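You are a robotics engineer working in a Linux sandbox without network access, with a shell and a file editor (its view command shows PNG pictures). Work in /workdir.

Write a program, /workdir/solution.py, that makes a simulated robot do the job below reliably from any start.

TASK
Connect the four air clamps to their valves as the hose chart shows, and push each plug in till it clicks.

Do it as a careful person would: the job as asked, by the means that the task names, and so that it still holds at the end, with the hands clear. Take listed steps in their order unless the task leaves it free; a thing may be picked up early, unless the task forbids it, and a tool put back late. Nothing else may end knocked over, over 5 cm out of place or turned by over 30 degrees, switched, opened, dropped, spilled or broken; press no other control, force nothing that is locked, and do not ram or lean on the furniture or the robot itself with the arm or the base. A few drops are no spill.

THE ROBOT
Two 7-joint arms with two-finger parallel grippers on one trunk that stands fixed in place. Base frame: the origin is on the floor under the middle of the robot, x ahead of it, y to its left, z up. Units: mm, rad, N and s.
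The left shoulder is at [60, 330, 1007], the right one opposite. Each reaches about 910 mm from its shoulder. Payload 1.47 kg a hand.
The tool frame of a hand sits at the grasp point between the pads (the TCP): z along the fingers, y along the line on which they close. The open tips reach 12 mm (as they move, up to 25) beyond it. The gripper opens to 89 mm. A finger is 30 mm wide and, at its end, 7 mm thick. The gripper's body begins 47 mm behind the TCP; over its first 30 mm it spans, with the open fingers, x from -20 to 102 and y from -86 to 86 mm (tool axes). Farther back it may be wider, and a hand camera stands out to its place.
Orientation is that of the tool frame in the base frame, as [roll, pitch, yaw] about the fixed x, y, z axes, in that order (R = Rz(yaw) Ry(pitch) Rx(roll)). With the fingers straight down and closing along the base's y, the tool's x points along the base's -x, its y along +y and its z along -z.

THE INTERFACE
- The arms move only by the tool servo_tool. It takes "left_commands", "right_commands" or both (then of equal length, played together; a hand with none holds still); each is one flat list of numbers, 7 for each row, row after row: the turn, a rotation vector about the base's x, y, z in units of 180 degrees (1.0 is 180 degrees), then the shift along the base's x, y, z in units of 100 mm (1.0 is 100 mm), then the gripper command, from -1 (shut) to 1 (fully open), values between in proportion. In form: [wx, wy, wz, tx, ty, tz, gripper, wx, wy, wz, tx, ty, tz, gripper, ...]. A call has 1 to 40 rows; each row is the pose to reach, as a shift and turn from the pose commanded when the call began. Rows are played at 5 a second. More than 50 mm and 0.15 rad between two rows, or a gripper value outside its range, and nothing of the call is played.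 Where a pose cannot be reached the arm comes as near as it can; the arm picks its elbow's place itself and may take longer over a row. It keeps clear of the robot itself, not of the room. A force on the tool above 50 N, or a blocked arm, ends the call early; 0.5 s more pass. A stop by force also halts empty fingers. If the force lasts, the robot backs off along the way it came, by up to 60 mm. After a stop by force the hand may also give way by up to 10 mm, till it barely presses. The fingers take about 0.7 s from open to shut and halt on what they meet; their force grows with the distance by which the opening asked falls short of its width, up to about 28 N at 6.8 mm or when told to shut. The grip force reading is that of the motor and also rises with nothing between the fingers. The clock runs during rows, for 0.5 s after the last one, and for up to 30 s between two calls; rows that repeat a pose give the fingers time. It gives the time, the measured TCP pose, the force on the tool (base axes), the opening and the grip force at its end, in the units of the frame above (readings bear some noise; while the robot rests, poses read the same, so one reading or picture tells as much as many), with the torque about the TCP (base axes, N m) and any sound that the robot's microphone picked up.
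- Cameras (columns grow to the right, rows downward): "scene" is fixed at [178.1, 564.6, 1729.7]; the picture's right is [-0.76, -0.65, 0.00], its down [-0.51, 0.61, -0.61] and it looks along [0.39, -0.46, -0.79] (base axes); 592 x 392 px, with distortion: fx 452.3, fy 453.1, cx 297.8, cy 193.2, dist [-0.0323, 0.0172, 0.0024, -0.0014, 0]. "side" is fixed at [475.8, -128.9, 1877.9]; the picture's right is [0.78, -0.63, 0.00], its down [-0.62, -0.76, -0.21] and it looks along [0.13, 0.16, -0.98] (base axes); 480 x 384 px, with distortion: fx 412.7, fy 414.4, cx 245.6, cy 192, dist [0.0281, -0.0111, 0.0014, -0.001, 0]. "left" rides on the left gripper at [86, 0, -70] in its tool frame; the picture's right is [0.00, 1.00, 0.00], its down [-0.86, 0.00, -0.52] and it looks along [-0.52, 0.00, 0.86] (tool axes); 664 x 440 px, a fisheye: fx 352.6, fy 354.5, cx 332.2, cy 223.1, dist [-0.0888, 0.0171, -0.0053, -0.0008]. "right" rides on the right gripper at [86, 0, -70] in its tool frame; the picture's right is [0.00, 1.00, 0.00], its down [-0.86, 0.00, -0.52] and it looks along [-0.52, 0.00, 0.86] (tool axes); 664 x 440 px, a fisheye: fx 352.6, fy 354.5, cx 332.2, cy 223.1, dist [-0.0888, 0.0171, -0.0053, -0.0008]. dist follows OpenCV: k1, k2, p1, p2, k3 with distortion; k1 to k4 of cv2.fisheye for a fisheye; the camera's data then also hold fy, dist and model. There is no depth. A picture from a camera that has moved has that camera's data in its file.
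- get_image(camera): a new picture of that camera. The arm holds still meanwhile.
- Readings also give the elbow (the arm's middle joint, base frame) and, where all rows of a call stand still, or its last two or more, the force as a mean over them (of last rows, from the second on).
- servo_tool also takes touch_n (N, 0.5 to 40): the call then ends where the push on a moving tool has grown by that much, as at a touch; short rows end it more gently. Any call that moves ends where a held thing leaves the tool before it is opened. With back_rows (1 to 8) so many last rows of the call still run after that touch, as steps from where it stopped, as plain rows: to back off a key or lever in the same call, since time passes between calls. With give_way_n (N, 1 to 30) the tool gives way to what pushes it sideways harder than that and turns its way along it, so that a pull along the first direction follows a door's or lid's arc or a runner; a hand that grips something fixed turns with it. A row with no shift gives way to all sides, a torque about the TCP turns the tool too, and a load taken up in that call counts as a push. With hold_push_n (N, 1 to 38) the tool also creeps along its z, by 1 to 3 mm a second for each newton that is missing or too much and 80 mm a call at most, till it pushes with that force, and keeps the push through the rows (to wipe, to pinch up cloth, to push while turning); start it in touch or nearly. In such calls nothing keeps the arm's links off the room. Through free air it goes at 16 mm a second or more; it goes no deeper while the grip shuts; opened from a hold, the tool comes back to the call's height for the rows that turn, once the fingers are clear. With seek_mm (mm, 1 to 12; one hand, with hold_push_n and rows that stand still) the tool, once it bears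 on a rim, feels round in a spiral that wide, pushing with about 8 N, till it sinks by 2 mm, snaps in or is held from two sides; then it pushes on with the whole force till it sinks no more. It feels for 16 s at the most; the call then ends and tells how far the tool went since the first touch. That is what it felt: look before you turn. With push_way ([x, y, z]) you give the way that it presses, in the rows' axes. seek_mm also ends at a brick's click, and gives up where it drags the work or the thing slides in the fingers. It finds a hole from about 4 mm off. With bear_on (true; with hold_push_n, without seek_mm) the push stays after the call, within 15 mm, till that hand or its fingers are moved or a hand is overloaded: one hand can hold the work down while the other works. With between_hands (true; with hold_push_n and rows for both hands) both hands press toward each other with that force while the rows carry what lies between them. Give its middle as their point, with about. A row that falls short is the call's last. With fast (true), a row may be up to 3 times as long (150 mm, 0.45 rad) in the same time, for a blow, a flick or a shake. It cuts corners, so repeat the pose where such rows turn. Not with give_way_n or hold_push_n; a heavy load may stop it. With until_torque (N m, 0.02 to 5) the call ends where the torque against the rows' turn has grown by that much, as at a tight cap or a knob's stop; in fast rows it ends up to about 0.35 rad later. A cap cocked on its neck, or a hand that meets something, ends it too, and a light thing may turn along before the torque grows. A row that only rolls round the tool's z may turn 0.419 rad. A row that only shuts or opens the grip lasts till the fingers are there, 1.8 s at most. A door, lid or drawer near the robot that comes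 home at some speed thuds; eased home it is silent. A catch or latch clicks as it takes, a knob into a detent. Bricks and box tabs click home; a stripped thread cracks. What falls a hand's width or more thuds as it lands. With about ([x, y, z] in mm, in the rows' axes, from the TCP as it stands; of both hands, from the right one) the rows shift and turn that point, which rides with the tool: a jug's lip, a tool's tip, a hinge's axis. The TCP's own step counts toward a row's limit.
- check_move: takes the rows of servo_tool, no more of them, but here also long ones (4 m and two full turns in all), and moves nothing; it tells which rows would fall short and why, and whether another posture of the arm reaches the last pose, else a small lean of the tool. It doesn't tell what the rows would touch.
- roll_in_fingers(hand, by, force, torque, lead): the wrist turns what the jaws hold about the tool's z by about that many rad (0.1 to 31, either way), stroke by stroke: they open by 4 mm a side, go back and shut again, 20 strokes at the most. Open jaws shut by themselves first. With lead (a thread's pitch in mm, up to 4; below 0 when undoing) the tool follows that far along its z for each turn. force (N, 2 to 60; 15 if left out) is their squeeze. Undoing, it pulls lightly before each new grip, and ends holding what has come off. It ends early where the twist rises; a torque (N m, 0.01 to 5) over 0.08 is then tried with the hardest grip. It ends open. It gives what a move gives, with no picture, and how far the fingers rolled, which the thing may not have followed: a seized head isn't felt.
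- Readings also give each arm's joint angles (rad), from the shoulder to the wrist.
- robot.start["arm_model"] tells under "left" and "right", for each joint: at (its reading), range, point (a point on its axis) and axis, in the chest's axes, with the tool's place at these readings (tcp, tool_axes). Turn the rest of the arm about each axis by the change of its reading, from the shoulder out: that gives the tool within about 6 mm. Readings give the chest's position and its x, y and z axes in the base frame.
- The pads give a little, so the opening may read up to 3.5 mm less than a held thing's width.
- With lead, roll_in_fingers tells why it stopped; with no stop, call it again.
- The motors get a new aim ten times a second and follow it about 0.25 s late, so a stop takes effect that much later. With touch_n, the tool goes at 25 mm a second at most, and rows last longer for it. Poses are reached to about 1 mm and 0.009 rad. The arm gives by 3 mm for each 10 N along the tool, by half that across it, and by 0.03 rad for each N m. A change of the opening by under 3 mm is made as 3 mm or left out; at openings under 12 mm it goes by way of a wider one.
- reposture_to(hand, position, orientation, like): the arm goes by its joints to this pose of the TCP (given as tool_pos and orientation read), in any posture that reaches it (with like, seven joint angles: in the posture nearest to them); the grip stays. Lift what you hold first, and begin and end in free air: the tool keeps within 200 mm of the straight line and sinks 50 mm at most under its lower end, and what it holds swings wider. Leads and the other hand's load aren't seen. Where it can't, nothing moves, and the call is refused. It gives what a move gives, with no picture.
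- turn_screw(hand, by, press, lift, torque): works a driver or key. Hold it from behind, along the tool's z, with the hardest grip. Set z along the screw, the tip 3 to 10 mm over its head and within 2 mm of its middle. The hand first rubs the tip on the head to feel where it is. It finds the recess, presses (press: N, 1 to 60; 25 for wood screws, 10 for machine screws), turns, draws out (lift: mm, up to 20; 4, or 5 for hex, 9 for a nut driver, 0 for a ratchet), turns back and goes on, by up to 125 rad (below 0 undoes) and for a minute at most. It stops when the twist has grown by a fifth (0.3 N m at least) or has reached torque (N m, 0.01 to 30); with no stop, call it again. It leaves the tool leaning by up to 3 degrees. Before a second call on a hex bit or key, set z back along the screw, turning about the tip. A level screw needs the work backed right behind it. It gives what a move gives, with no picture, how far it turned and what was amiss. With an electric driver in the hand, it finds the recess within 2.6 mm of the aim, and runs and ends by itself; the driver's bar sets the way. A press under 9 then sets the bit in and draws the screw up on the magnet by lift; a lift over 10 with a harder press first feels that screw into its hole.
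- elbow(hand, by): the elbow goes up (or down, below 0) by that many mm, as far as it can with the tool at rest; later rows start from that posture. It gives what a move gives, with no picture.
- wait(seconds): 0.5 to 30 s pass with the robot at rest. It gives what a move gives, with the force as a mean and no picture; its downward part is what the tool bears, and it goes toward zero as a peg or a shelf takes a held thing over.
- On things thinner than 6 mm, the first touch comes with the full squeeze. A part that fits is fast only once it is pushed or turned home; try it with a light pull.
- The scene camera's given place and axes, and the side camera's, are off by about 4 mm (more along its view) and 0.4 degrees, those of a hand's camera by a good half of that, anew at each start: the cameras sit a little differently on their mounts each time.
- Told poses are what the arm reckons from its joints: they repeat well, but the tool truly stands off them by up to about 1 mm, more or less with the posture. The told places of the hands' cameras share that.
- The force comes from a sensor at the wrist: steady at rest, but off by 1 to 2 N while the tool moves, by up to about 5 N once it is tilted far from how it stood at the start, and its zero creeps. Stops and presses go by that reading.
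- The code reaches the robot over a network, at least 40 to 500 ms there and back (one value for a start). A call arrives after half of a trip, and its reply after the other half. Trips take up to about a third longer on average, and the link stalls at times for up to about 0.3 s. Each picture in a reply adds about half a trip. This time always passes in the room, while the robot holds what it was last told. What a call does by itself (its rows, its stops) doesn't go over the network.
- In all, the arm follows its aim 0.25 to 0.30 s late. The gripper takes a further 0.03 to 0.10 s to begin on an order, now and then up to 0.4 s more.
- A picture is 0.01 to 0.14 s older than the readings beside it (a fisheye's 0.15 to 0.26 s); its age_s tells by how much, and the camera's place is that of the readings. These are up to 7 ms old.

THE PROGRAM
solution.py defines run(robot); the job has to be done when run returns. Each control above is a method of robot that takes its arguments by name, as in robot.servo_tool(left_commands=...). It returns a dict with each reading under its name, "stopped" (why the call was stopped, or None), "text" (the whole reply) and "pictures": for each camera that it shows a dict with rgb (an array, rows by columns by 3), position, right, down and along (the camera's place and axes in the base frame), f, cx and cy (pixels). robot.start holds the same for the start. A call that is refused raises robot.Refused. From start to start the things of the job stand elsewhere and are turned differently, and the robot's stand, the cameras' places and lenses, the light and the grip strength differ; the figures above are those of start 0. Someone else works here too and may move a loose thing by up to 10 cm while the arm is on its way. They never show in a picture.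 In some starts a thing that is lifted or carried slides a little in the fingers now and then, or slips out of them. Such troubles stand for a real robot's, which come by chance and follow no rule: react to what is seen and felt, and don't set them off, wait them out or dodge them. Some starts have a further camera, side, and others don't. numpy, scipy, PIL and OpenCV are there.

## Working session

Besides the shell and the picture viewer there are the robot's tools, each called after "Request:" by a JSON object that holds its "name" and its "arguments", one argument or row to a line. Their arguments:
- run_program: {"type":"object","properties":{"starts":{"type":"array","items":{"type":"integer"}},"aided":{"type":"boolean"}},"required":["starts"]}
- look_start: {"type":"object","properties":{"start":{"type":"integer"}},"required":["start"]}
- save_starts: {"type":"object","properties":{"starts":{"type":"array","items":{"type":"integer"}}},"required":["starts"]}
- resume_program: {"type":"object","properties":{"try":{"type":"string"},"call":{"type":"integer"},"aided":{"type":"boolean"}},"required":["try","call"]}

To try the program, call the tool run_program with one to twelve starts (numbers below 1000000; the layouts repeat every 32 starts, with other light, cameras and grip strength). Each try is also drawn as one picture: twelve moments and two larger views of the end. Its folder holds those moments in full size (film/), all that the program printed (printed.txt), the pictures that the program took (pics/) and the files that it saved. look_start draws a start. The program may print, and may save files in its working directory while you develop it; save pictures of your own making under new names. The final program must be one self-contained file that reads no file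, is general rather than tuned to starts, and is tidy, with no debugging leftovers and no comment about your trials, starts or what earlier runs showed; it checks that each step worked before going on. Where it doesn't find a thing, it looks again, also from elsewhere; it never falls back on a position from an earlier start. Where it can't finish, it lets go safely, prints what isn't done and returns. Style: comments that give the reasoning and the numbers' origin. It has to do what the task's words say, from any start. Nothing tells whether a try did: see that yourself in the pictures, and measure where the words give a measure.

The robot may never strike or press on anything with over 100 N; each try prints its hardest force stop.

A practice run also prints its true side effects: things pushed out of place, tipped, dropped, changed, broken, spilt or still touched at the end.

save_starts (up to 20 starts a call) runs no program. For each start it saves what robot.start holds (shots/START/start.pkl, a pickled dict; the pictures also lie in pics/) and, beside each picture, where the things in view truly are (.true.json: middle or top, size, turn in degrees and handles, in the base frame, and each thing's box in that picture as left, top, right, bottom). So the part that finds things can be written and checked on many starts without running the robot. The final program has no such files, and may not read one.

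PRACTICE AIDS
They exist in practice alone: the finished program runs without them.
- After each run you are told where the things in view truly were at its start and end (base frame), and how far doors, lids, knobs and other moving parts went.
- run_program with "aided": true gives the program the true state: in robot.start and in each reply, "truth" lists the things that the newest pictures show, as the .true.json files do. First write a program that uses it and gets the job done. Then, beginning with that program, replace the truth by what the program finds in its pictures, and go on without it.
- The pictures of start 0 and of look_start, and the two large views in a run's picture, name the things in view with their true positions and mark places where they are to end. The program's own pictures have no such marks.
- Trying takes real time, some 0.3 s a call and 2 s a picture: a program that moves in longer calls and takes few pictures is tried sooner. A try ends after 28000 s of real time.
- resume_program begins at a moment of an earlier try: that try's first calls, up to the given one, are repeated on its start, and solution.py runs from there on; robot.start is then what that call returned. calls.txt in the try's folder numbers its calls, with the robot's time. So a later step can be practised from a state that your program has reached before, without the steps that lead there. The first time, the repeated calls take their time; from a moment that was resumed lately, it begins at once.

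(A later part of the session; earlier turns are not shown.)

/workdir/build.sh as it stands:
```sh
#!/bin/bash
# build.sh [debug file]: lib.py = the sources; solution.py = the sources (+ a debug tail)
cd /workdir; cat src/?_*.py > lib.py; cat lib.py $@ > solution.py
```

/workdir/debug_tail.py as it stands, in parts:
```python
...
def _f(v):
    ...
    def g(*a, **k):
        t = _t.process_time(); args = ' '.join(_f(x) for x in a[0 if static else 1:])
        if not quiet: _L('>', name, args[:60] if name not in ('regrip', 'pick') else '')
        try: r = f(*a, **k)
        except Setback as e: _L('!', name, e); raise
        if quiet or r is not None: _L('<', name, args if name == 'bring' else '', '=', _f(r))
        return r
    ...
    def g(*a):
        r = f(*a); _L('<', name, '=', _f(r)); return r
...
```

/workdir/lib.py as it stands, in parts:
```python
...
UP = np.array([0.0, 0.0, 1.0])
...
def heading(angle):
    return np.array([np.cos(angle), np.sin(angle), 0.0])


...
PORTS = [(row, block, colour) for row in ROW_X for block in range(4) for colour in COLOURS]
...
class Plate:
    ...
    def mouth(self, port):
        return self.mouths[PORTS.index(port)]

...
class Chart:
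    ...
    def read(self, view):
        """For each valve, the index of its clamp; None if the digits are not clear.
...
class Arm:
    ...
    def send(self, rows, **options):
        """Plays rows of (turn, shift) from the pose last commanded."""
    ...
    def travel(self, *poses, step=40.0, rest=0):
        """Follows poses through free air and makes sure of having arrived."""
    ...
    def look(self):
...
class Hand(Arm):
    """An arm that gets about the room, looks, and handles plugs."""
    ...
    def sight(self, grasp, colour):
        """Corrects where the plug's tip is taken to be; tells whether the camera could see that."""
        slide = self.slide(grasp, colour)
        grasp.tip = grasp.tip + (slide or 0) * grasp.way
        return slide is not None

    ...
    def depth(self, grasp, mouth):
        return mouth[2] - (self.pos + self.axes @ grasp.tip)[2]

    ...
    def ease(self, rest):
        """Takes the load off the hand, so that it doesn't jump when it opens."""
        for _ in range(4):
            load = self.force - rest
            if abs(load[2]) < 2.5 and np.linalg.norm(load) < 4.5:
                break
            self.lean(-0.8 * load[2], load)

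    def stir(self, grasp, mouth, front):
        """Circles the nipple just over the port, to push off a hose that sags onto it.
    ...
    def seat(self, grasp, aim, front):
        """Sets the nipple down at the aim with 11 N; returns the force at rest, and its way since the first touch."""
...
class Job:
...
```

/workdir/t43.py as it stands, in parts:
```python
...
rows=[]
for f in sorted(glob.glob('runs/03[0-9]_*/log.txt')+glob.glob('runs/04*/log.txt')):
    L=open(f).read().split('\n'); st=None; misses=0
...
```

View /workdir/v/a.png

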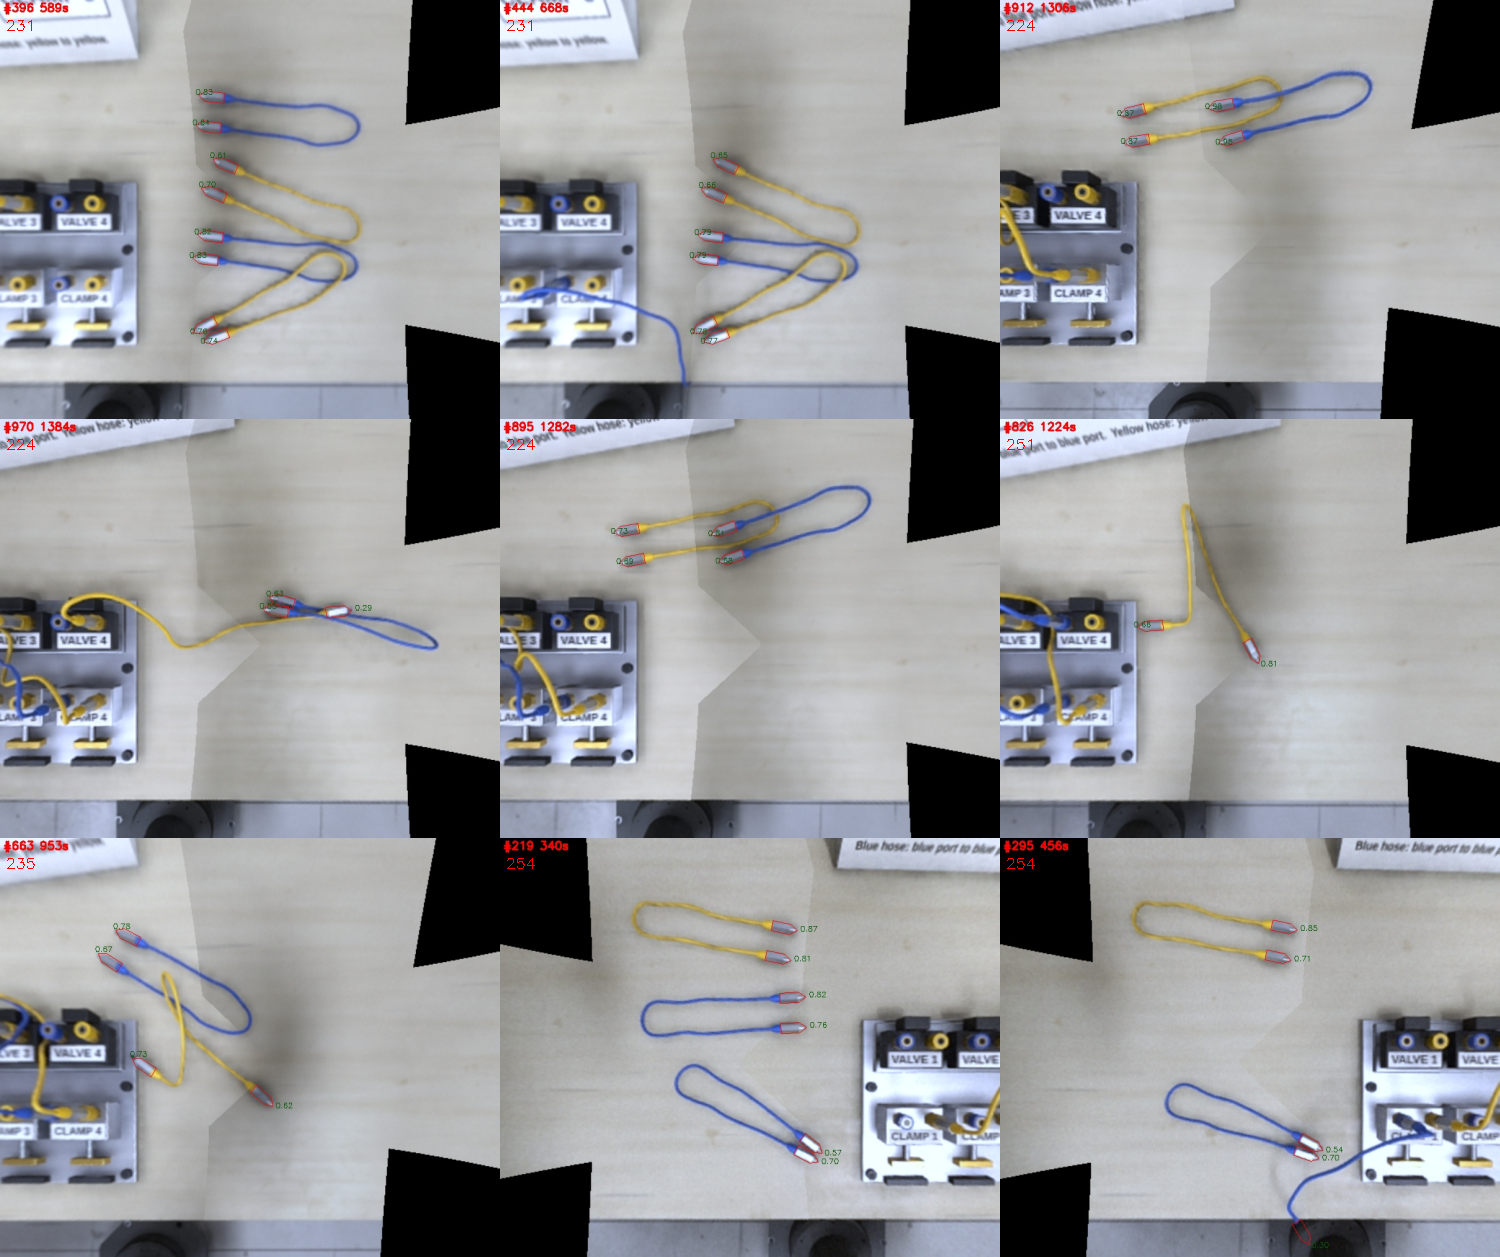

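```bash
cd /workdir && sed -i "s/glob.glob('runs\/03\[0-9\]_\*\/log.txt')+glob.glob('runs\/04\*\/log.txt')/glob.glob('runs\/04[15]*\/log.txt')/" t43.py && python3 t43.py | cut -c1-900; cat mkres.py res.py; cat exp4.py | head -50
```

```text
403 217
good seen [3.1 3.5 4.7 4.8 4.9 4.9 5.  5.  5.1 5.1 5.1 5.1 5.1 5.2 5.2 5.3 5.3 5.4
 5.4 5.4 5.4 5.4 5.4 5.4 5.4 5.4 5.4 5.4 5.4 5.5 5.5 5.5 5.5 5.5 5.5 5.5
 5.5 5.5 5.5 5.5 5.5 5.5 5.6 5.6 5.6 5.6 5.6 5.6 5.6 5.6 5.6 5.6 5.6 5.6
 5.6 5.6 5.6 5.7 5.7 5.7 5.7 5.7 5.7 5.7 5.7 5.7 5.7 5.7 5.7 5.7 5.8 5.8
 5.8 5.8 5.8 5.8 5.8 5.8 5.9 5.9 5.9 5.9 5.9 5.9 5.9 6.  6.  6.  6.  6.
 6.  6.  6.  6.1 6.1 6.1 6.1 6.1 6.1 6.1 6.1 6.1 6.1 6.1 6.1 6.2 6.2 6.2
 6.2 6.2 6.3 6.3 6.3 6.3 6.3 6.3 6.3 6.4 6.5 6.5 6.6 6.6 6.8 6.8 7.  7.
 7.1 7.1 7.2 7.3 7.4 8.  8.1 8.2 8.5 8.6 8.8]
good unseen [ 5.7  6.8 10.3 10.6 11.5 11.5 11.8 11.8 11.9 12.1 12.1 12.3 12.3 12.4
 12.6 12.6 12.7 12.7 12.8 12.8 12.9 12.9 13.  13.1 13.2 13.3 13.3 13.3
 13.6 13.6 13.7 14.  14.  14.1 14.2]
misses before good [373  11   1   1   0   1   0   0   1]
041_start198/ #549 3.3 0.1 0 V3b front 185 slant 35 skew 0 False -0.9/7.5 3 -0.4/-22.0 False
041_start199/ #93 1.9 0.3 2 C1y front 185 slant 35 skew 0 False -4.5/1.9 1 -0.4/-22.7 drop
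041_start199/ #1212 2.6 0.2 0 V3y front 185 slant 40 skew -40 False -0.2/3.5 2 -3.0/-24.8 True
041_start207/ #762 3.8 2.1 1 C3b front 175 slant 86 skew 0 False -10.2/3.1 1 0.8/-21.1 True
041_start207/ #983 3.9 0.9 1 V1y front 193 slant 35 skew 30 False ?/11.6 3 3.5/-17.7 False
041_start208/ #763 3.6 0.4 0 V4b front 167 slant 35 skew 0 False -3.2/10.0 0 0.1/-21.0 False
041_start209/ #736 1.7 0.0 8 V4y front 167 slant 35 skew -30 False ?/10.7 1 ?/-22.0 drop
041_start216/ #191 2.3 0.5 4 V2y front 175 slant 35 skew 0 False -0.9/1.8 1 -3.0/-24.6 drop
045_start224/ #700 3.6 0.1 0 V1y front 193 slant 35 skew 0 False 1.1/13.3 0 -0.2/-22.4 False
045_start224/ #723 2.3 0.6 0 V1y front 193 slant 35 skew 0 False ?/8.7 0 -8.0/-27.3 False
045_start224/ #756 1.6 0.8 1 V1y front 193 slant 35 skew 0 False ?/4.5 0 -4.0/-23.8 False
045_start229/ #253 2.9 0.1 0 C1y front 193 slant 35 skew 0 True None 3 1.3/-21.0 drop
045_start235/ #640 4.7 2.3 0 V4y front 145 slant 35 skew -20 False ?/6.8 1 -5.0/-26.3 drop
045_start251/ #649 3.6 0.3 0 V4y front 160 slant 35 skew 0 False -1.7/9.9 0 1.1/-21.2 False
045_start251/ #670 1.8 0.3 0 V4y front 160 slant 35 skew 0 False -3.0/8.1 1 -4.0/-22.4 drop
045_start251/ #1072 4.0 2.2 1 C2y front 185 slant 86 skew 0 False -9.9/1.3 0 -1.9/-23.1 False
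045_start251/ #1094 2.7 2.0 1 C2y front 185 slant 86 skew 0 False -2.7/-3.5 0 0.1/-21.2 False
# mkres.py RUN CALL NSTEPS : writes res.py, a tail that takes up a run's state at a call
import sys,re,pickle
from rr import *
run,call,n=sys.argv[1],int(sys.argv[2]),int(sys.argv[3])
cal={h:calib(run,h) for h in ('left','right')}
V=[View(load(f),cal['right'][1]) for f in files(run) if 'right' in f]; ch=find_chart(V[4],cal['right'][0])
filled=set(); last=None; P={'%s%d%s'%(p[0][0].upper(),p[1]+1,p[2][0]):p for p in PORTS}
for l in open(f'runs/{run}/log.txt'):
    m=re.match(r' *[\d.]+ #(\d+) (.*)',l)
    if not m or int(m[1])>call: continue
    r=m[2]
    if r.startswith('errand'): last=P[r.split()[1]]
    if 'press_home' in r and r.endswith('True'): filled.add(last)
    if r.startswith('> unplug'): filled.discard(P[re.findall(r'[CV]\d[by]',r)[-1]] if re.findall(r'[CV]\d[by]',r) else last)
st=pickle.load(open('shots/%d/start.pkl'%(int(run.split('start')[1])%32),'rb'))
keep={k:st[k] for k in ('arm_model','chest axes','chest position')}
keep=json.loads(json.dumps(keep,default=lambda a:a.tolist()))
open('res.py','w').write(f'''

def _prep(j):
    for n, (pose, m) in {({h:(np.r_[p.centre,azimuth(p.axes[:,0])].tolist(),m.tolist()) for h,(p,m) in cal.items()})}.items():
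        h = j.hands[n]; h.plate = j.room.plate = Plate(pose); h.mount = np.array(m); j.room.bench = h.plate.bench
        for c in COLOURS: j.spare[h, c] = []
    j.room.chart = Chart([0] * 5); j.room.chart.centre = np.array({ch.centre.tolist()}); j.room.chart.axes = np.array({ch.axes.tolist()})
    j.room.filled = {filled or 'set()'}; j.share_out([1, 3, 0, 2])
    j.busy = min(j.hands.values(), key=lambda h: -h.pos[0])
Job.prepare = _prep
_st = Job.step; _N = [0]
def _step(j):
    _N[0] += 1
    if _N[0] > {n}: raise KeyError('enough')
    _st(j)
Job.step = _step
_r2 = _run
def _run(robot):
    robot.start = dict({keep}, **robot.start)
    try: _r2(robot)
    except KeyError as e:
        if e.args[0] != 'enough': raise
''')
print(len(filled))


def _prep(j):
    for n, (pose, m) in {'left': ([668.9483602329906, 29.71151070639192, 793.6413701724388, -5.108681838357222e-05], [-0.0002914814832811445, 0.002034589145450137, -0.0015672531711049015, -1.459843373546345, 0.47267364070426726, 0.7836768646020088]), 'right': ([667.9097888257568, 28.518043952206824, 794.5243363130505, -0.0012233118747995739], [-0.0008713851965462598, 0.0029578635841685467, 0.0005073263598810763, 0.27196319919640255, -1.0712598474820925, 0.7725176540076025])}.items():
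        h = j.hands[n]; h.plate = j.room.plate = Plate(pose); h.mount = np.array(m); j.room.bench = h.plate.bench
        for c in COLOURS: j.spare[h, c] = []
    j.room.chart = Chart([0] * 5); j.room.chart.centre = np.array([1002.5719866068752, 56.83344926311573, 874.4923349981028]); j.room.chart.axes = np.array([[0.021400789391484498, -0.5352193213456831, 0.8444419958005923], [-0.9997709768809161, -0.011456739832663236, 0.01807586509645784], [0.0, -0.8446354368428267, -0.5353419270235863]])
    j.room.filled = {('clamp', 0, 'blue'), ('valve', 2, 'yellow'), ('valve', 2, 'blue'), ('clamp', 3, 'yellow'), ('valve', 1, 'yellow'), ('clamp', 0, 'yellow'), ('valve', 1, 'blue'), ('clamp', 3, 'blue')}; j.share_out([1, 3, 0, 2])
    j.busy = min(j.hands.values(), key=lambda h: -h.pos[0])
Job.prepare = _prep
_st = Job.step; _N = [0]
def _step(j):
    _N[0] += 1
    if _N[0] > 5: raise KeyError('enough')
    _st(j)
Job.step = _step
_r2 = _run
def _run(robot):
    robot.start = dict({'arm_model': {'left': {'at': [-0.90443, -0.26512, 0.14731, 1.96786, 0.03997, 1.43676, 2.37504], 'range': [[-3.05433, 3.05433], [-2.02458, 2.05949], [-3.05433, 3.05433], [-0.05236, 3.15905], [-3.05433, 3.05433], [-1.65806, 3.10669], [-3.05433, 3.05433]], 'point': [[60.0, 330.0, 0.0], [60.0, 330.0, 0.0], [12.5, 269.6, 282.8], [49.6, 304.3, 296.4], [303.4, 545.0, 327.2], [303.4, 545.0, 327.2], [358.1, 597.6, 230.1]], 'axis': [[0.0, 0.0, -1.0], [-0.786, 0.6182, 0.0], [0.162, 0.206, -0.965], [-0.69, 0.7228, 0.0384], [-0.7132, -0.688, 0.1342], [-0.6944, 0.7196, -0.0012], [-0.0004, 0.0012, 1.0]], 'slides': [False, False, False, False, False, False, False], 'tcp': [358.2, 597.4, 80.3], 'tool_axes': [[-1.0, -0.001, -0.0004], [-0.001, 1.0, -0.0012], [0.0004, -0.0012, -1.0]]}, 'right': {'at': [1.42175, -0.51574, -0.81612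, 2.0368, -0.37001, 1.48178, -2.43107], 'range': [[-3.05433, 3.05433], [-2.02458, 2.05949], [-3.05433, 3.05433], [-0.05236, 3.15905], [-3.05433, 3.05433], [-1.65806, 3.10669], [-3.05433, 3.05433]], 'point': [[60.0, -330.0, 0.0], [60.0, -330.0, 0.0], [38.5, -472.9, 254.9], [81.0, -447.6, 272.6], [362.9, -242.4, 314.1], [362.9, -242.4, 314.1], [420.6, -193.0, 217.1]], 'axis': [[0.0, 0.0, 1.0], [-0.9889, 0.1485, 0.0], [-0.0733, -0.4877, 0.8699], [-0.5833, 0.7285, 0.3593], [0.7556, 0.6489, -0.089], [-0.6516, 0.7586, -0.001], [0.0005, -0.0008, -1.0]], 'slides': [False, False, False, False, False, False, False], 'tcp': [420.7, -193.1, 67.3], 'tool_axes': [[-1.0, 0.0009, -0.0005], [0.0009, 1.0, -0.0008], [0.0005, -0.0008, -1.0]]}}, 'chest axes': [[1.0, -0.0004, 0.0], [0.0004, 1.0, 0.0], [0.0, 0.0, 1.0]], 'chest position': [-0.0, 0.1, 1007.0]}, **robot.start)
    try: _r2(robot)
    except KeyError as e:
        if e.args[0] != 'enough': raise

def _work(j):
    j.prepare(); h = j.hands['left']; h.opening = 0; h.gains = 1
    port = ('valve', 0, 'blue'); m = h.plate.mouth(port); rest = np.array([0, 1.2, -0.1])
    def tz(tag):
        h.look(); T = _S['truth']; T = T['things'] if isinstance(T, dict) else T
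        t = [t for t in T if 'plug' in t['name'] and np.hypot(*(t['centre'] - m)[:2]) < 6][0]
        print(tag, h.pos, h.force - rest, h.width, t['centre'], t['tilt'], t['yaw'], h.sounds); h.sounds = ''; return t['foot_top_z'][1] > 829.5
    def about(spins): h.send([(s, (turn(s) - np.eye(3)) @ (h.pos - m)) for s in spins])
    def twist(a): about([UP * a * k for k in (.5, 1, 1, .3, -.3, -1, -1, -.5, 0)])
    def rock(a): about([heading(b) * a for b in np.arange(13) * np.pi / 6] + [np.zeros(3)])
    def press(f):
        for _ in range(14):
            if (h.force - rest)[2] > f: break
            h.lean(3, h.force - rest)
    g = Grasp(Planner(h, j.room).lying(m, 0), h.plate.bench, np.radians(40))
    def cure():
        for name, f, a in (('twist', twist, .12), ('rock', rock, .05), ('rock', rock, .08)):
            f(a)
            if not tz('   %s %.2f' % (name, a)): return
    tz('held'); cure(); h.ease(rest); a0 = h.axes
    for a in (0, 2, 4, 1, 3, 5):
        rest = h.regrip(g, m); p = h.pos
        h.follow([(p + 14 * UP, h.axes)], step=3)
        h.follow([(p + 14 * UP, turn(heading(a) * 0.06) @ a0)], step=3); h.follow([(p + 10 * UP, h.axes)], step=3)
        for _ in range(20):
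            if h.heard('snap') and (h.force - rest)[2] > 21 or h.pos[2] < 812: break
            h.lean(3, h.force - rest)
        if tz('pushed %d' % a): cure()
        h.ease(rest); h.set_opening(19); h.follow([(h.pos, a0)])
Job.work = _work
```

```bash
cd /workdir && python3 lg.py 045_start229 300 700 | cut -c1-170;  awk '$2>="#" {n=substr($2,2)+0; if (n>=253 && n<=305) print}' runs/045_start229/log.txt | cut -c1-80,112-140
```

```text
 315 #229 B l >C1y/35f193 rg rg rg [pop#287] !shut 13.6 mm  CHK(2,-0.6)
 425 #308 B l >C1y/35 rg y(602,341,-85|0.91) 
 495 #361 F l y(677,186,79|0.54) V3y- TOW
 526 #378 F l >V3y/40s10 rg y(629,264,93|0.67) 
 618 #439 B r >C4b/35 rg b(681,-304,87|0.82) 
 683 #487 F r >V2b/40
 351.6 #253     servo 2 [602.5  76.3 823.1] F [ 1.8 -0.9 13. ] w 12.8 q [ 0.5  0
 351.6 #253 < seat  = [0.5 0.2 0.4]
 351.6 #253 way [-0.1  0.  -2.9]
 352.6 #254     servo 2 [602.6  76.1 822. ] F [-0.1 -0.9 18.4] w 12.8 q [ 0.5  0
 353.6 #255     servo 2 [602.4  76.  821.5] F [ 0.6 -0.3 20.2] w 12.8 q [ 0.5  0
 354.6 #256     servo 2 [602.   76.3 819.7] F [ 0.9 -0.9 20.8] w 12.8 q [ 0.5  0
 355.6 #257     servo 2 [601.5  76.  815.7] F [ 3.5 -2.3 17.9] w 13.3 q [ 0.5  0nap 
 357.4 #258     servo 6 [601.8  76.1 815.9] F [ 4.5 -3.4  0.7] w 13.3 q [ 0.5  0
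 358.3 #259     servo 1 [601.8  76.  815.9] F [ 2.5 -1.8  2. ] w 13.3 q [ 0.5  0
 358.3 #259 > regrip 
 359.5 #260     servo 2 [600.3  76.4 815.3] F [0.3 0.3 0.5] w 18.9 q [ 0.5  0.5 
 360.9 #261     servo 4 [608.1  78.1 826.3] F [0.3 0.  0.6] w 18.9 q [ 0.5  0.4 
 362.1 #262     servo 2 [608.2  77.8 826.5] F [ 0.8 -0.7  0.8] w 13.3 q [ 0.5  0
 362.1 #262 < regrip  = [0.3 0.  0.6]
 363.1 #263     servo 2 [608.2  77.7 826.5] F [-0.1  0.1  6.5] w 13.3 q [ 0.5  0
 364.1 #264     servo 2 [608.3  77.6 826.3] F [ 1.  -0.8 10.3] w 13.3 q [ 0.5  0
 365.2 #265     servo 2 [608.6  77.5 826. ] F [ 0.2 -0.1 15.4] w 12.8 q [ 0.5  0
 366.2 #266     servo 2 [608.8  77.1 825.5] F [ 1.9  0.  18.9] w 12.8 q [ 0.5  0
 367.2 #267     servo 2 [609.   77.3 823.7] F [ 1.6 -0.4 18.8] w 12.8 q [ 0.5  0
 368.2 #268     servo 2 [608.9  77.2 821.3] F [ 2.8 -0.5 19.3] w 12.8 q [ 0.5  0
 369.2 #269     servo 2 [608.9  77.4 820.9] F [ 4.  -0.7 20.7] w 12.8 q [ 0.5  0
 370.2 #270     servo 2 [608.6  77.1 818.6] F [ 3.1 -0.7 21.4] w 12.8 q [ 0.5  0
 372.3 #271     servo 7 [608.8  77.2 818.7] F [ 3.5 -2.4  2. ] w 12.8 q [ 0.5  0
 372.3 #271 > regrip 
 373.9 #272     servo 2 [608.8  77.2 818.7] F [0.3 0.1 0.6] w 18.9 q [ 0.5  0.5 
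 375.1 #273     servo 3 [606.3  79.8 824.4] F [ 0.6 -1.1  0.1] w 18.9 q [ 0.5  0
 376.3 #274     servo 2 [606.7  78.  824.8] F [ 2.  -2.8  0.5] w 13.3 q [ 0.5  0
 376.3 #274 < regrip  = [ 0.6 -1.1  0.1]
 377.4 #275     servo 2 [606.6  78.  824.7] F [ 0.9 -2.8  4.8] w 13.3 q [ 0.5  0
 378.4 #276     servo 2 [606.8  77.9 824.7] F [ 0.1 -2.4  9.9] w 13.3 q [ 0.5  0
 379.4 #277     servo 2 [606.8  77.2 824.3] F [ 1.8 -2.8 13.7] w 13.3 q [ 0.5  0
 380.4 #278     servo 2 [607.   76.8 823.9] F [ 0.8 -1.6 18.7] w 13.3 q [ 0.5  0
 381.4 #279     servo 2 [606.9  76.8 822.2] F [ 2.5 -2.7 18. ] w 13.3 q [ 0.5  0
 382.4 #280     servo 2 [606.8  77.  820.2] F [ 3.2 -3.7 18.7] w 12.8 q [ 0.5  0
 383.4 #281     servo 2 [606.9  76.6 818.7] F [ 2.6 -2.5 20.2] w 13.3 q [ 0.5  0
 385.5 #282     servo 7 [607.   76.7 818.8] F [ 5.2 -4.3  0.7] w 13.3 q [ 0.5  0
 386.3 #283     servo 1 [607.1  76.7 818.8] F [ 3.7 -3.7  0.6] w 13.3 q [ 0.5  0
 386.3 #283 > regrip 
 387.9 #284     servo 2 [607.1  76.6 818.8] F [0.2 0.  0.6] w 18.9 q [ 0.5  0.5 
 389.3 #285     servo 4 [606.9  80.2 825.2] F [ 0.3 -1.5 -0.3] w 18.9 q [ 0.5  0
 390.5 #286     servo 2 [607.4  78.5 825.8] F [ 1.2 -3.8  0.2] w 13.6 q [ 0.5  0
 390.5 #286 ! regrip the fingers shut to 13.6 mm, which is not the plug alone
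 390.5 #286 ! press_home the fingers shut to 13.6 mm, which is not the plug alon
 398.8 #287     servo 38 [637.5 334.2 794.2] F [-0.8  0.5 -0.3] w 12.8 q [-0.3  pop 
 398.8 #287 ! bring the fingers shut to 13.6 mm, which is not the plug alone
 398.8 #287 ! begin the fingers shut to 13.6 mm, which is not the plug alone
 398.8 #287 PRINT trying again: the fingers shut to 13.6 mm, which is not the pl
 400.0 #288     servo 2 [636.9 333.9 793.2] F [-0.4  0.1 -0.1] w 20.1 q [-0.3  0
 401.4 #289     servo 4 [636.1 334.2 944.5] F [ 0.   0.4 -0.6] w 88.7 q [-0.3  0
 403.7 #290     repos 0 [630.2  56.4 951.4] F [-0.3  0.  -0.3] w 88.7 q [ 0.2  0
 405.3 #291     servo 1 [629.7  54.7 948.3] F [-0.1 -0.1 -0.4] w 88.7 q [ 0.2  0
 408.0 #294     repos 0 [649.5  96.7 945.7] F [-0.6  0.1 -0.6] w 88.7 q [ 0.1  0
 408.8 #295     servo 1 [650.9  97.1 945.1] F [-0.3  0.1  0. ] w 88.7 q [ 0.1  0
 414.7 #298     repos 0 [635.8  16.8 954.7] F [0.1 0.4 0.4] w 88.7 q [ 0.7  0.3 
 415.5 #299     servo 1 [635.9  17.  954.6] F [0.  0.3 0.7] w 88.7 q [ 0.7  0.3 
 416.5 #301 < plugged = [ 0.9 -0.7 -0.8 -0.9 -0.7 -1.  -1.  -1.  -0.9 -0.6 -0.7 
 420.3 #302     repos 0 [635.8 374.6 962.2] F [0.3 0.1 0.3] w 88.7 q [ 0.3  0.2 
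 421.1 #303     servo 1 [635.8 375.1 962.2] F [ 0.1 -0.2  0.1] w 88.7 q [ 0.3  0
```

```bash
cd /workdir && cat > exp5.py <<'E'

_pi = Hand.plug_in
def _plug_in(h, g, front, port):
    m = h.plate.mouth(port); a, s = heading(front), heading(front + np.pi / 2)
    def truth():
        h.look(); T = _S['truth']; T = T['things'] if isinstance(T, dict) else T
        t = min((t for t in T if 'plug' in t['name']), key=lambda t: np.linalg.norm(t['centre'] - m)); d = t['centre'] - m
        return 'true a%.1f s%.1f z%.1f tilt %s' % (d @ a, d @ s, d[2], t.get('tilt'))
    h.sight(g, port[2]); h.stir(g, m, front)
    for oa, os_ in ((0, 0), (0, 3), (0, -4), (3, 0), (-3, 0), (4.5, 0), (-4.5, 0), (0, 8.5), (0, 0)):
        rest, way = h.seat(g, m + oa * a + os_ * s, front); h.ease(rest)
        tr = truth(); p0 = h.pos; F = []; at = 0
        for d in (2, -2, 4, -4, 0):
            h.send([(np.zeros(3), (d - at) * s)] * 2); at = d; F.append('%d:(%.1f %.1f|%.1f)' % (d, (h.force - rest) @ s, (h.force - rest)[2], (h.pos - p0) @ s))
        print(_f(port), 'sl%.0f' % np.degrees(g.slant), (oa, os_), 'sunk %.1f' % -way[2], tr, ' '.join(F), h.sounds)
        h.travel((h.pos + (h.depth(g, m) + 7) * UP, h.axes), step=6)
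    _pi(h, g, front, port)
Hand.plug_in = _plug_in
_st = Job.step; _N = [0]
def _step(j):
    _N[0] += 1
    if _N[0] > 2: j.room.filled = set(PORTS); j.check_ports = lambda: None; return
    _st(j)
Job.step = _step
E
./build.sh debug_tail.py exp5.py
```

```text
(no output)
```

Request:
{"name": "run_program", "arguments": {
  "starts": [1,2,4],
  "aided": true
}}

```text
start 1: the program ran to its end; ended at 581 s after 515 calls; force stops 0; side effects: none; picture: runs/046_start1/film.png
truly, at the start (base frame, mm): blue hose middle [573.0, 264.0, 743.0]; blue hose plug middle [569.0, 157.0, 746.0], turned 78.0 degrees; blue hose plug middle [532.0, 165.0, 746.0], turned 78.0 degrees; yellow hose middle [608.0, -430.0, 743.0]; yellow hose plug middle [610.0, -323.0, 746.0], turned 99.0 degrees; yellow hose plug middle [572.0, -329.0, 746.0], turned 99.0 degrees; blue hose middle [730.0, -320.0, 746.0]; blue hose plug middle [806.0, -245.0, 746.0], turned 47.0 degrees; blue hose plug middle [768.0, -242.0, 746.0], turned 160.0 degrees; yellow hose middle [696.0, 273.0, 743.0]; yellow hose plug middle [699.0, 166.0, 746.0], turned 81.0 degrees; yellow hose plug middle [661.0, 172.0, 746.0], turned 81.0 degrees; blue hose middle [761.0, 257.0, 743.0]; blue hose plug middle [770.0, 150.0, 746.0], turned 85.0 degrees; blue hose plug middle [732.0, 153.0, 746.0], turned 84.0 degrees; yellow hose middle [745.0, -435.0, 743.0]
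truly, at the end (base frame, mm): blue hose middle [573.0, 264.0, 743.0]; blue hose plug middle [569.0, 157.0, 746.0], turned 75.0 degrees; blue hose plug middle [532.0, 165.0, 746.0], turned 78.0 degrees; yellow hose middle [608.0, -430.0, 743.0]; yellow hose plug middle [610.0, -323.0, 746.0], turned 99.0 degrees; yellow hose plug middle [572.0, -329.0, 746.0], turned 99.0 degrees; blue hose middle [730.0, -320.0, 746.0]; blue hose plug middle [806.0, -245.0, 746.0], turned 47.0 degrees; blue hose plug middle [768.0, -242.0, 746.0], turned 160.0 degrees; yellow hose middle [660.0, 126.0, 782.0]; yellow hose plug middle [691.0, 269.0, 746.0], turned 115.0 degrees; yellow hose plug middle [625.0, 32.0, 806.0], turned 129.0 degrees; blue hose middle [761.0, 257.0, 743.0]; blue hose plug middle [770.0, 150.0, 746.0], turned 85.0 degrees; blue hose plug middle [732.0, 154.0, 746.0], turned 72.0 degrees; yellow hose middle [745.0, -435.0, 743.0]
2:(-0.1 -0.2|-2.0) 4:(0.1 -0.2|4.2) -4:(0.1 -0.4|-4.1) 0:(-0.2 -0.2|0.1) 
C1y sl35 (0, -4) sunk 0.1 true a-0.1 s-4.6 z23.3 tilt 2 2:(0.1 -0.3|1.6) -2:(0.2 0.1|-2.3) 4:(0.2 -0.1|3.9) -4:(0.3 -0.2|-4.4) 0:(0.4 0.4|-0.4) 
C1y sl35 (3, 0) sunk 2.7 true a3.3 s0.1 z18.3 tilt 9 2:(-2.7 2.1|0.2) -2:(2.6 1.4|-0.3) 4:(-3.7 3.9|0.3) -4:(4.8 0.7|-0.8) 0:(0.8 2.3|-0.3) 
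C1y sl35 (-3, 0) sunk 0.2 true a-1.8 s-1.4 z21.3 tilt 9 2:(-0.3 0.0|1.8) -2:(-0.2 -0.2|-1.4) 4:(0.1 -0.2|3.7) -4:(0.3 1.2|-3.6) 0:(-0.5 0.7|-0.0) 
C1y sl35 (4.5, 0) sunk 1.8 true a5.3 s-0.0 z18.3 tilt 13 2:(-1.2 2.8|0.2) -2:(2.3 1.1|-0.3) 4:(-3.8 4.0|0.6) -4:(4.8 0.4|-0.4) 0:(0.5 2.5|0.1) 
C1y sl35 (-4.5, 0) sunk 5.5 true a-6.9 s-2.0 z14.3 tilt 13 2:(-1.1 0.8|1.1) -2:(0.9 0.4|-1.0) 4:(-1.4 0.9|2.9) -4:(-0.4 2.1|-3.4) 0:(-5.7 4.5|-2.9) 
C1y sl35 (0, 8.5) sunk 7.8 true a3.2 s10.2 z12.3 tilt 13 2:(-0.0 1.6|0.1) -2:(4.6 -0.9|-0.4) 4:(-0.0 0.1|2.3) -4:(5.6 -1.2|-0.6) 0:(2.4 0.9|-0.2) 
C1y sl35 (0, 0) sunk 0.3 true a0.3 s0.4 z20.3 tilt 13 2:(-1.6 3.2|0.2) -2:(1.7 2.5|-1.1) 4:(-1.3 3.2|2.9) -4:(1.2 2.9|-3.1) 0:(-0.9 3.7|-1.2) 
trying again: the fingers shut to 0.0 mm, which is not the plug alone
C1y sl35 (0, 0) sunk 3.7 true a-0.8 s-0.5 z16.3 tilt 4 2:(-2.5 -1.1|0.2) -2:(1.6 -2.2|0.1) 4:(-5.0 2.0|0.6) -4:(2.9 -1.6|-0.1) 0:(1.0 -0.3|0.1) 
C1y sl35 (0, 3) sunk 0.1 true a-1.5 s2.6 z22.3 tilt 3 2:(0.1 -0.3|2.4) -2:(0.0 0.0|-2.0) 4:(-0.0 0.0|4.0) -4:(0.2 -0.2|-3.9) 0:(-0.0 0.1|-0.1) 
C1y sl35 (0, -4) sunk 0.3 true a-2.1 s-4.4 z21.3 tilt 3 2:(-0.0 0.2|1.8) -2:(-0.2 0.2|-1.6) 4:(-0.1 0.5|3.9) -4:(0.4 0.2|-3.7) 0:(-0.1 0.2|0.2) 
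C1y sl35 (3, 0) sunk 3.5 true a1.2 s-0.7 z17.3 tilt 2 2:(-2.2 1.6|0.3) -2:(0.8 -0.3|-0.0) 4:(-4.6 2.7|0.5) -4:(3.9 -1.2|-0.3) 0:(0.1 0.9|0.1) 
C1y sl35 (-3, 0) sunk 0.3 true a-4.7 s-0.1 z21.3 tilt 4 2:(-0.2 -0.3|1.9) -2:(-0.1 -0.2|-2.1) 4:(-0.1 -0.2|4.2) -4:(0.1 -0.2|-4.1) 0:(-0.3 -0.1|0.2) 
C1y sl35 (4.5, 0) sunk 1.8 true a3.2 s-0.8 z18.3 tilt 8 2:(-1.6 2.5|0.2) -2:(2.6 1.6|-0.3) 4:(-2.8 3.8|0.4) -4:(5.0 0.8|-0.9) 0:(1.0 2.8|-0.5) 
C1y sl35 (-4.5, 0) sunk -0.0 true a-9.7 s0.3 z15.3 tilt 10 2:(-2.7 1.3|0.6) -2:(0.3 -0.2|-1.4) 4:(-4.3 2.1|0.6) -4:(1.6 0.5|-2.8) 0:(-0.4 0.4|0.1) 
C1y sl35 (0, 8.5) sunk -0.0 true a-3.8 s10.8 z15.3 tilt 9 2:(0.2 0.4|1.8) -2:(0.0 0.3|-1.9) 4:(-0.1 0.6|3.4) -4:(1.9 -0.4|-3.2) 0:(-0.0 0.3|0.4) 
C1y sl35 (0, 0) sunk 0.2 true a-1.8 s-1.4 z21.3 tilt 8 2:(-0.6 -0.2|2.3) -2:(-0.5 0.1|-1.2) 4:(-0.6 0.0|4.5) -4:(-0.3 0.0|-3.3) 0:(-0.6 0.5|0.8) 
end t=581 real=825 calls=515

start 2: the program ran to its end; ended at 437 s after 392 calls; force stops 0; side effects: none; picture: runs/046_start2/film.png
truly, at the start (base frame, mm): blue hose middle [591.0, 296.0, 743.0]; blue hose plug middle [580.0, 192.0, 746.0], turned -107.0 degrees; blue hose plug middle [557.0, 194.0, 746.0], turned 36.0 degrees; yellow hose middle [593.0, -431.0, 743.0]; yellow hose plug middle [595.0, -324.0, 746.0], turned 88.0 degrees; yellow hose plug middle [560.0, -329.0, 746.0], turned 84.0 degrees; blue hose middle [641.0, -443.0, 744.0]; blue hose plug middle [692.0, -353.0, 746.0], turned 161.0 degrees; blue hose plug middle [661.0, -334.0, 746.0], turned 163.0 degrees; yellow hose middle [625.0, 258.0, 744.0]; yellow hose plug middle [672.0, 161.0, 746.0], turned 170.0 degrees; yellow hose plug middle [634.0, 153.0, 746.0], turned -170.0 degrees; blue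 hose middle [781.0, 166.0, 744.0]; blue hose plug middle [834.0, 77.0, 746.0], turned 88.0 degrees; blue hose plug middle [799.0, 61.0, 746.0], turned 141.0 degrees; yellow hose middle [740.0, -390.0, 743.0]
truly, at the end (base frame, mm): blue hose middle [588.0, 312.0, 743.0]; blue hose plug middle [596.0, 208.0, 746.0], turned 65.0 degrees; blue hose plug middle [558.0, 205.0, 746.0], turned 58.0 degrees; yellow hose middle [593.0, -431.0, 743.0]; yellow hose plug middle [595.0, -324.0, 746.0], turned 88.0 degrees; yellow hose plug middle [560.0, -329.0, 746.0], turned 84.0 degrees; blue hose middle [641.0, -443.0, 744.0]; blue hose plug middle [692.0, -353.0, 746.0], turned 161.0 degrees; blue hose plug middle [661.0, -334.0, 746.0], turned 163.0 degrees; yellow hose middle [718.0, 484.0, 756.0]; yellow hose plug middle [700.0, 395.0, 746.0], turned -143.0 degrees; yellow hose plug middle [635.0, 431.0, 746.0], turned 144.0 degrees; blue hose middle [781.0, 166.0, 744.0]; blue hose plug middle [834.0, 77.0, 746.0], turned 88.0 degrees; blue hose plug middle [799.0, 61.0, 746.0], turned 141.0 degrees; yellow hose middle [740.0, -390.0, 743.0]
C1y sl35 (0, 0) sunk 3.8 true a-0.8 s0.1 z16.8 tilt 3 2:(0.2 3.3|0.2) -2:(3.2 2.0|-0.1) 4:(-1.8 4.2|0.4) -4:(5.8 1.3|-0.4) 0:(1.3 3.3|-0.1) 
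C1y sl35 (0, 3) sunk 0.2 true a0.1 s1.2 z20.8 tilt 2 2:(-4.4 1.5|0.2) -2:(0.2 0.1|-0.5) 4:(-5.0 1.6|0.5) -4:(0.1 -0.1|-3.1) 0:(0.0 -0.1|1.1) 
C1y sl35 (0, -4) sunk 0.2 true a-1.5 s-4.0 z20.8 tilt 5 2:(0.1 0.1|2.3) -2:(0.2 0.2|-1.4) 4:(1.0 0.6|3.3) -4:(-0.1 0.0|-4.1) 0:(0.1 -0.1|-0.5) 
C1y sl35 (3, 0) sunk 4.0 true a1.2 s0.3 z16.8 tilt 3 2:(-1.9 1.8|0.0) -2:(2.9 -0.6|-0.4) 4:(-3.2 3.3|0.2) -4:(4.2 0.4|-0.5) 0:(1.5 1.8|-0.3) 
C1y sl35 (-3, 0) sunk 0.5 true a-3.8 s-0.2 z20.8 tilt 8 2:(-0.1 0.1|1.4) -2:(-0.3 0.4|-2.6) 4:(-0.3 0.5|3.6) -4:(-0.2 -0.1|-3.9) 0:(-0.2 0.2|-0.4) 
C1y sl35 (4.5, 0) sunk 2.2 true a3.2 s0.4 z17.8 tilt 9 2:(-1.1 1.1|0.3) -2:(2.6 1.0|-0.2) 4:(-2.8 3.0|0.6) -4:(4.4 0.7|-0.4) 0:(0.8 2.9|0.0) 
C1y sl35 (-4.5, 0) sunk 8.0 true a-5.9 s0.6 z11.8 tilt 17 2:(-0.1 0.7|1.6) -2:(0.8 1.0|-1.9) 4:(0.1 0.6|3.7) -4:(1.0 1.0|-3.5) 0:(-1.0 0.5|-1.3) 
C1y sl35 (0, 8.5) sunk -0.0 true a-1.6 s9.0 z11.8 tilt 18 2:(0.4 0.5|2.3) -2:(2.6 0.2|-1.4) 4:(0.0 -0.1|4.1) -4:(2.7 0.3|-1.9) 0:(0.3 0.1|-0.5) 
C1y sl35 (0, 0) sunk 0.8 true a-1.8 s-0.0 z19.8 tilt 18 2:(-0.1 0.2|2.4) -2:(-0.2 0.3|-2.2) 4:(-0.1 -0.4|3.8) -4:(-0.1 0.0|-4.6) 0:(-0.3 0.1|-0.2) 
trying again: the plug did not go in
end t=437 real=662 calls=392

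start 4: the program ran to its end; ended at 620 s after 392 calls; force stops 0; side effects: none; picture: runs/046_start4/film.png
truly, at the start (base frame, mm): blue hose middle [637.0, 323.0, 744.0]; blue hose plug middle [627.0, 216.0, 746.0], turned -116.0 degrees; blue hose plug middle [590.0, 225.0, 746.0], turned 157.0 degrees; yellow hose middle [628.0, -360.0, 743.0]; yellow hose plug middle [620.0, -254.0, 746.0], turned 104.0 degrees; yellow hose plug middle [583.0, -263.0, 746.0], turned 104.0 degrees; blue hose middle [779.0, -241.0, 746.0]; blue hose plug middle [820.0, -144.0, 746.0], turned 98.0 degrees; blue hose plug middle [783.0, -135.0, 746.0], turned 74.0 degrees; yellow hose middle [663.0, 328.0, 743.0]; yellow hose plug middle [705.0, 227.0, 746.0], turned 26.0 degrees; yellow hose plug middle [667.0, 223.0, 746.0], turned 24.0 degrees; blue hose middle [768.0, 326.0, 743.0]; blue hose plug middle [780.0, 220.0, 746.0], turned 86.0 degrees; blue hose plug middle [742.0, 222.0, 746.0], turned 86.0 degrees; yellow hose middle [741.0, -407.0, 743.0]
truly, at the end (base frame, mm): blue hose middle [574.0, 373.0, 745.0]; blue hose plug middle [607.0, 272.0, 746.0], turned -6.0 degrees; blue hose plug middle [537.0, 264.0, 746.0], turned -23.0 degrees; yellow hose middle [628.0, -360.0, 743.0]; yellow hose plug middle [620.0, -254.0, 746.0], turned 104.0 degrees; yellow hose plug middle [583.0, -263.0, 746.0], turned 104.0 degrees; blue hose middle [779.0, -241.0, 746.0]; blue hose plug middle [820.0, -144.0, 746.0], turned 98.0 degrees; blue hose plug middle [783.0, -135.0, 746.0], turned 74.0 degrees; yellow hose middle [570.0, 370.0, 743.0]; yellow hose plug middle [585.0, 272.0, 746.0], turned -21.0 degrees; yellow hose plug middle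 [553.0, 259.0, 746.0], turned -126.0 degrees; blue hose middle [747.0, 306.0, 743.0]; blue hose plug middle [780.0, 219.0, 746.0], turned 27.0 degrees; blue hose plug middle [746.0, 189.0, 746.0], turned 78.0 degrees; yellow hose middle [741.0, -407.0, 743.0]
C1y sl35 (0, 0) sunk 3.4 true a-103.3 s-149.6 z-49.8 tilt 90 2:(-1.7 0.5|0.1) -2:(1.6 -0.4|-0.2) 4:(-3.3 1.7|0.3) -4:(3.2 0.2|-0.4) 0:(-0.4 2.4|0.0) 
C1y sl35 (0, 3) sunk 3.8 true a-103.3 s-149.6 z-49.8 tilt 90 2:(-3.5 2.7|0.2) -2:(-0.6 2.0|-0.1) 4:(-4.9 3.1|0.4) -4:(1.7 1.3|-0.4) 0:(-1.7 3.0|-0.1) 
C1y sl35 (0, -4) sunk -0.0 true a-103.3 s-149.6 z-49.8 tilt 90 2:(0.0 0.1|1.7) -2:(-0.0 0.2|-1.8) 4:(0.8 0.2|4.2) -4:(0.0 0.0|-3.7) 0:(-0.1 0.1|-0.2) 
C1y sl35 (3, 0) sunk 2.0 true a-103.3 s-149.6 z-49.8 tilt 90 2:(-2.1 1.3|0.2) -2:(1.6 0.0|-0.1) 4:(-4.6 2.1|0.5) -4:(3.6 -0.9|-0.3) 0:(0.4 0.0|0.0) 
C1y sl35 (-3, 0) sunk 0.1 true a-103.3 s-149.6 z-49.8 tilt 90 2:(-0.2 0.0|2.4) -2:(-0.2 0.1|-2.3) 4:(-0.2 0.0|4.0) -4:(0.1 0.1|-4.1) 0:(-0.1 0.0|-0.4) 
C1y sl35 (4.5, 0) sunk 1.3 true a-103.3 s-149.6 z-49.8 tilt 90 2:(-1.6 0.4|0.2) -2:(2.4 1.8|-0.1) 4:(-2.5 3.7|0.3) -4:(4.1 1.4|-0.3) 0:(1.1 2.5|0.1) 
C1y sl35 (-4.5, 0) sunk 0.5 true a-103.3 s-149.6 z-49.8 tilt 90 2:(-0.1 0.2|2.1) -2:(-0.1 0.2|-2.0) 4:(-0.1 0.1|4.4) -4:(0.1 -0.1|-4.3) 0:(0.1 0.1|0.2) 
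C1y sl35 (0, 8.5) sunk -0.0 true a-103.3 s-149.6 z-49.8 tilt 90 2:(-0.4 0.7|0.9) -2:(3.0 0.4|-0.4) 4:(0.0 0.1|3.0) -4:(4.9 -0.5|-0.7) 0:(2.5 0.1|-0.4) 
C1y sl35 (0, 0) sunk 0.2 true a-103.3 s-149.6 z-49.8 tilt 90 2:(-0.1 0.0|2.3) -2:(0.1 0.1|-1.0) 4:(0.1 0.0|4.4) -4:(0.1 -0.1|-3.2) 0:(-0.1 -0.1|0.2) 
trying again: the plug did not go in
end t=619 real=855 calls=392
```

```bash
cd /workdir && cp -r src old/src_045 && cat > t48.py <<'E'
import glob,re,numpy as np
rows=[]
for f in sorted(glob.glob('runs/04[15]*/log.txt')+glob.glob('runs/03[46]*/log.txt')):
    L=open(f).read().split('\n'); first=False; cur=None
    for i,l in enumerate(L):
        if ' errand ' in l: first=True; er=l.split('errand ')[1]
        if 'sight =' in l and first:
            first=False; a,b=l.split('= ')[1].split('/'); cur=[f[5:18],l.split()[1],er,a,None,None,[]]
        m=re.search(r'servo \d+ \[ *\S+ +\S+ +(\S+?) *\] F \[ *\S+ +\S+ +(\S+?) *\]',l)
        if m and cur: cur[6].append((float(m[1]),float(m[2])))
        if 'way [' in l and cur:
            z0,f0=cur[6][2]; cur[4]=z0-cur[6][-1][0]-3; cur[5]=cur[6][0][1]-f0; rows.append(cur); cur=None
print(len(rows), sum(r[3]=='?' for r in rows))
s=np.array([float(r[3]) for r in rows if r[3]!='?']); d=np.array([r[4] for r in rows if r[3]!='?'])
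print(np.percentile(s,[0,1,5,25,50,75,95,99,100]), np.percentile(d,[1,5,25,50,75,95,99]))
for r in rows:
    if r[3]!='?' and abs(float(r[3]))>2.6: print(*r[:4],'depth at 11N %.1f'%r[4],'Fstir %.1f'%r[5])
E
python3 t48.py
```

```text
783 43
[-17.7    -3.505  -1.9    -0.7    -0.2     0.6     2.      5.5    16.1  ] [-0.261  2.3    3.8    4.3    4.9    5.7    6.361]
034_start104/ #510 V1b front 200 slant 35 skew 30 3.5 depth at 11N 4.2 Fstir -0.2
034_start105/ #820 C2b front 185 slant 35 skew 0 -3.7 depth at 11N 4.4 Fstir 0.1
034_start120/ #493 V3y front 185 slant 40 skew 0 -2.7 depth at 11N 4.7 Fstir -0.1
034_start120/ #609 V3b front 185 slant 35 skew 0 -3.2 depth at 11N 4.6 Fstir 0.3
034_start139/ #853 V1y front 200 slant 40 skew 0 5.8 depth at 11N 5.8 Fstir -0.2
034_start96/l #531 C2b front 193 slant 86 skew 0 -4.0 depth at 11N 3.6 Fstir 0.4
034_start96/l #655 V4y front 167 slant 35 skew -30 2.8 depth at 11N 5.1 Fstir 0.1
034_start97/l #423 V4y front 167 slant 35 skew -20 5.5 depth at 11N 9.2 Fstir 0.4
034_start97/l #918 V1y front 193 slant 35 skew 30 3.3 depth at 11N 4.4 Fstir -0.1
034_start99/l #544 C3b front 175 slant 86 skew 0 -3.2 depth at 11N 3.5 Fstir -0.2
036_start1007 #1121 V1y front 193 slant 35 skew 40 7.5 depth at 11N 5.5 Fstir 0.2
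036_start1011 #216 C1y front 185 slant 35 skew 30 5.5 depth at 11N 4.4 Fstir 0.0
036_start1014 #543 V4b front 167 slant 35 skew -30 10.1 depth at 11N 8.6 Fstir 0.2
036_start134/ #1420 C3y front 175 slant 40 skew 20 2.8 depth at 11N 5.3 Fstir 0.3
036_start143/ #922 C2b front 185 slant 86 skew 0 -3.2 depth at 11N 3.5 Fstir 0.7
036_start144/ #495 V4y front 160 slant 35 skew 0 16.1 depth at 11N 11.3 Fstir -0.6
036_start155/ #444 C4b front 167 slant 35 skew 0 -2.7 depth at 11N 3.7 Fstir -0.2
036_start171/ #1006 V1y front 200 slant 40 skew 0 6.3 depth at 11N 5.6 Fstir 0.0
036_start171/ #1064 C2y front 185 slant 86 skew 0 -2.7 depth at 11N 4.6 Fstir -0.1
036_start171/ #1159 C2b front 185 slant 86 skew 0 -3.7 depth at 11N 3.5 Fstir 1.0
041_start192/ #553 V1b front 193 slant 40 skew 40 5.5 depth at 11N 4.7 Fstir 1.2
041_start192/ #661 V1y front 193 slant 35 skew 30 2.8 depth at 11N 4.6 Fstir -0.2
041_start192/ #786 V4y front 167 slant 35 skew -30 4.0 depth at 11N 4.1 Fstir -0.2
041_start194/ #436 V2b front 167 slant 35 skew 0 -4.0 depth at 11N 1.7 Fstir -0.2
041_start194/ #1092 C2y front 185 slant 86 skew 0 -4.0 depth at 11N -2.6 Fstir 2.7
041_start197/ #186 C1y front 193 slant 35 skew 30 4.5 depth at 11N 2.8 Fstir -0.1
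041_start197/ #646 V4b front 167 slant 35 skew -30 3.8 depth at 11N 3.9 Fstir 0.4
041_start198/ #206 C4b front 175 slant 35 skew 0 -5.0 depth at 11N -0.7 Fstir -0.1
041_start198/ #1455 V1y front 200 slant 35 skew 0 2.8 depth at 11N 5.1 Fstir 0.1
041_start199/ #477 V3y front 185 slant 40 skew -40 3.3 depth at 11N 5.2 Fstir 0.0
041_start199/ #808 V4b front 167 slant 35 skew -30 6.0 depth at 11N 5.4 Fstir 0.2
041_start199/ #1119 C1y front 185 slant 35 skew 0 2.8 depth at 11N 5.4 Fstir 0.0
041_start199/ #1202 V3y front 185 slant 40 skew -40 -3.0 depth at 11N 2.3 Fstir -0.5
041_start207/ #908 C3y front 167 slant 86 skew 0 3.3 depth at 11N 6.8 Fstir -0.1
041_start207/ #963 V1y front 193 slant 35 skew 30 3.5 depth at 11N 0.1 Fstir 0.1
041_start207/ #1233 V1b front 193 slant 35 skew 30 4.0 depth at 11N 2.8 Fstir 0.2
041_start216/ #129 V2y front 175 slant 35 skew 0 -3.0 depth at 11N 0.7 Fstir 0.1
041_start219/ #615 V4y front 145 slant 35 skew 0 -17.7 depth at 11N -2.7 Fstir -9.1
041_start222/ #1026 V1y front 193 slant 35 skew 30 3.5 depth at 11N 5.2 Fstir 0.1
045_start224/ #798 V1y front 200 slant 40 skew -20 -2.7 depth at 11N 4.1 Fstir 0.0
045_start224/ #1136 C3y front 175 slant 35 skew 20 2.8 depth at 11N 4.8 Fstir -0.2
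045_start231/ #411 C4b front 167 slant 35 skew -30 5.0 depth at 11N 4.8 Fstir 0.0
045_start235/ #631 V4y front 145 slant 35 skew -20 -5.0 depth at 11N 2.8 Fstir 1.7
```

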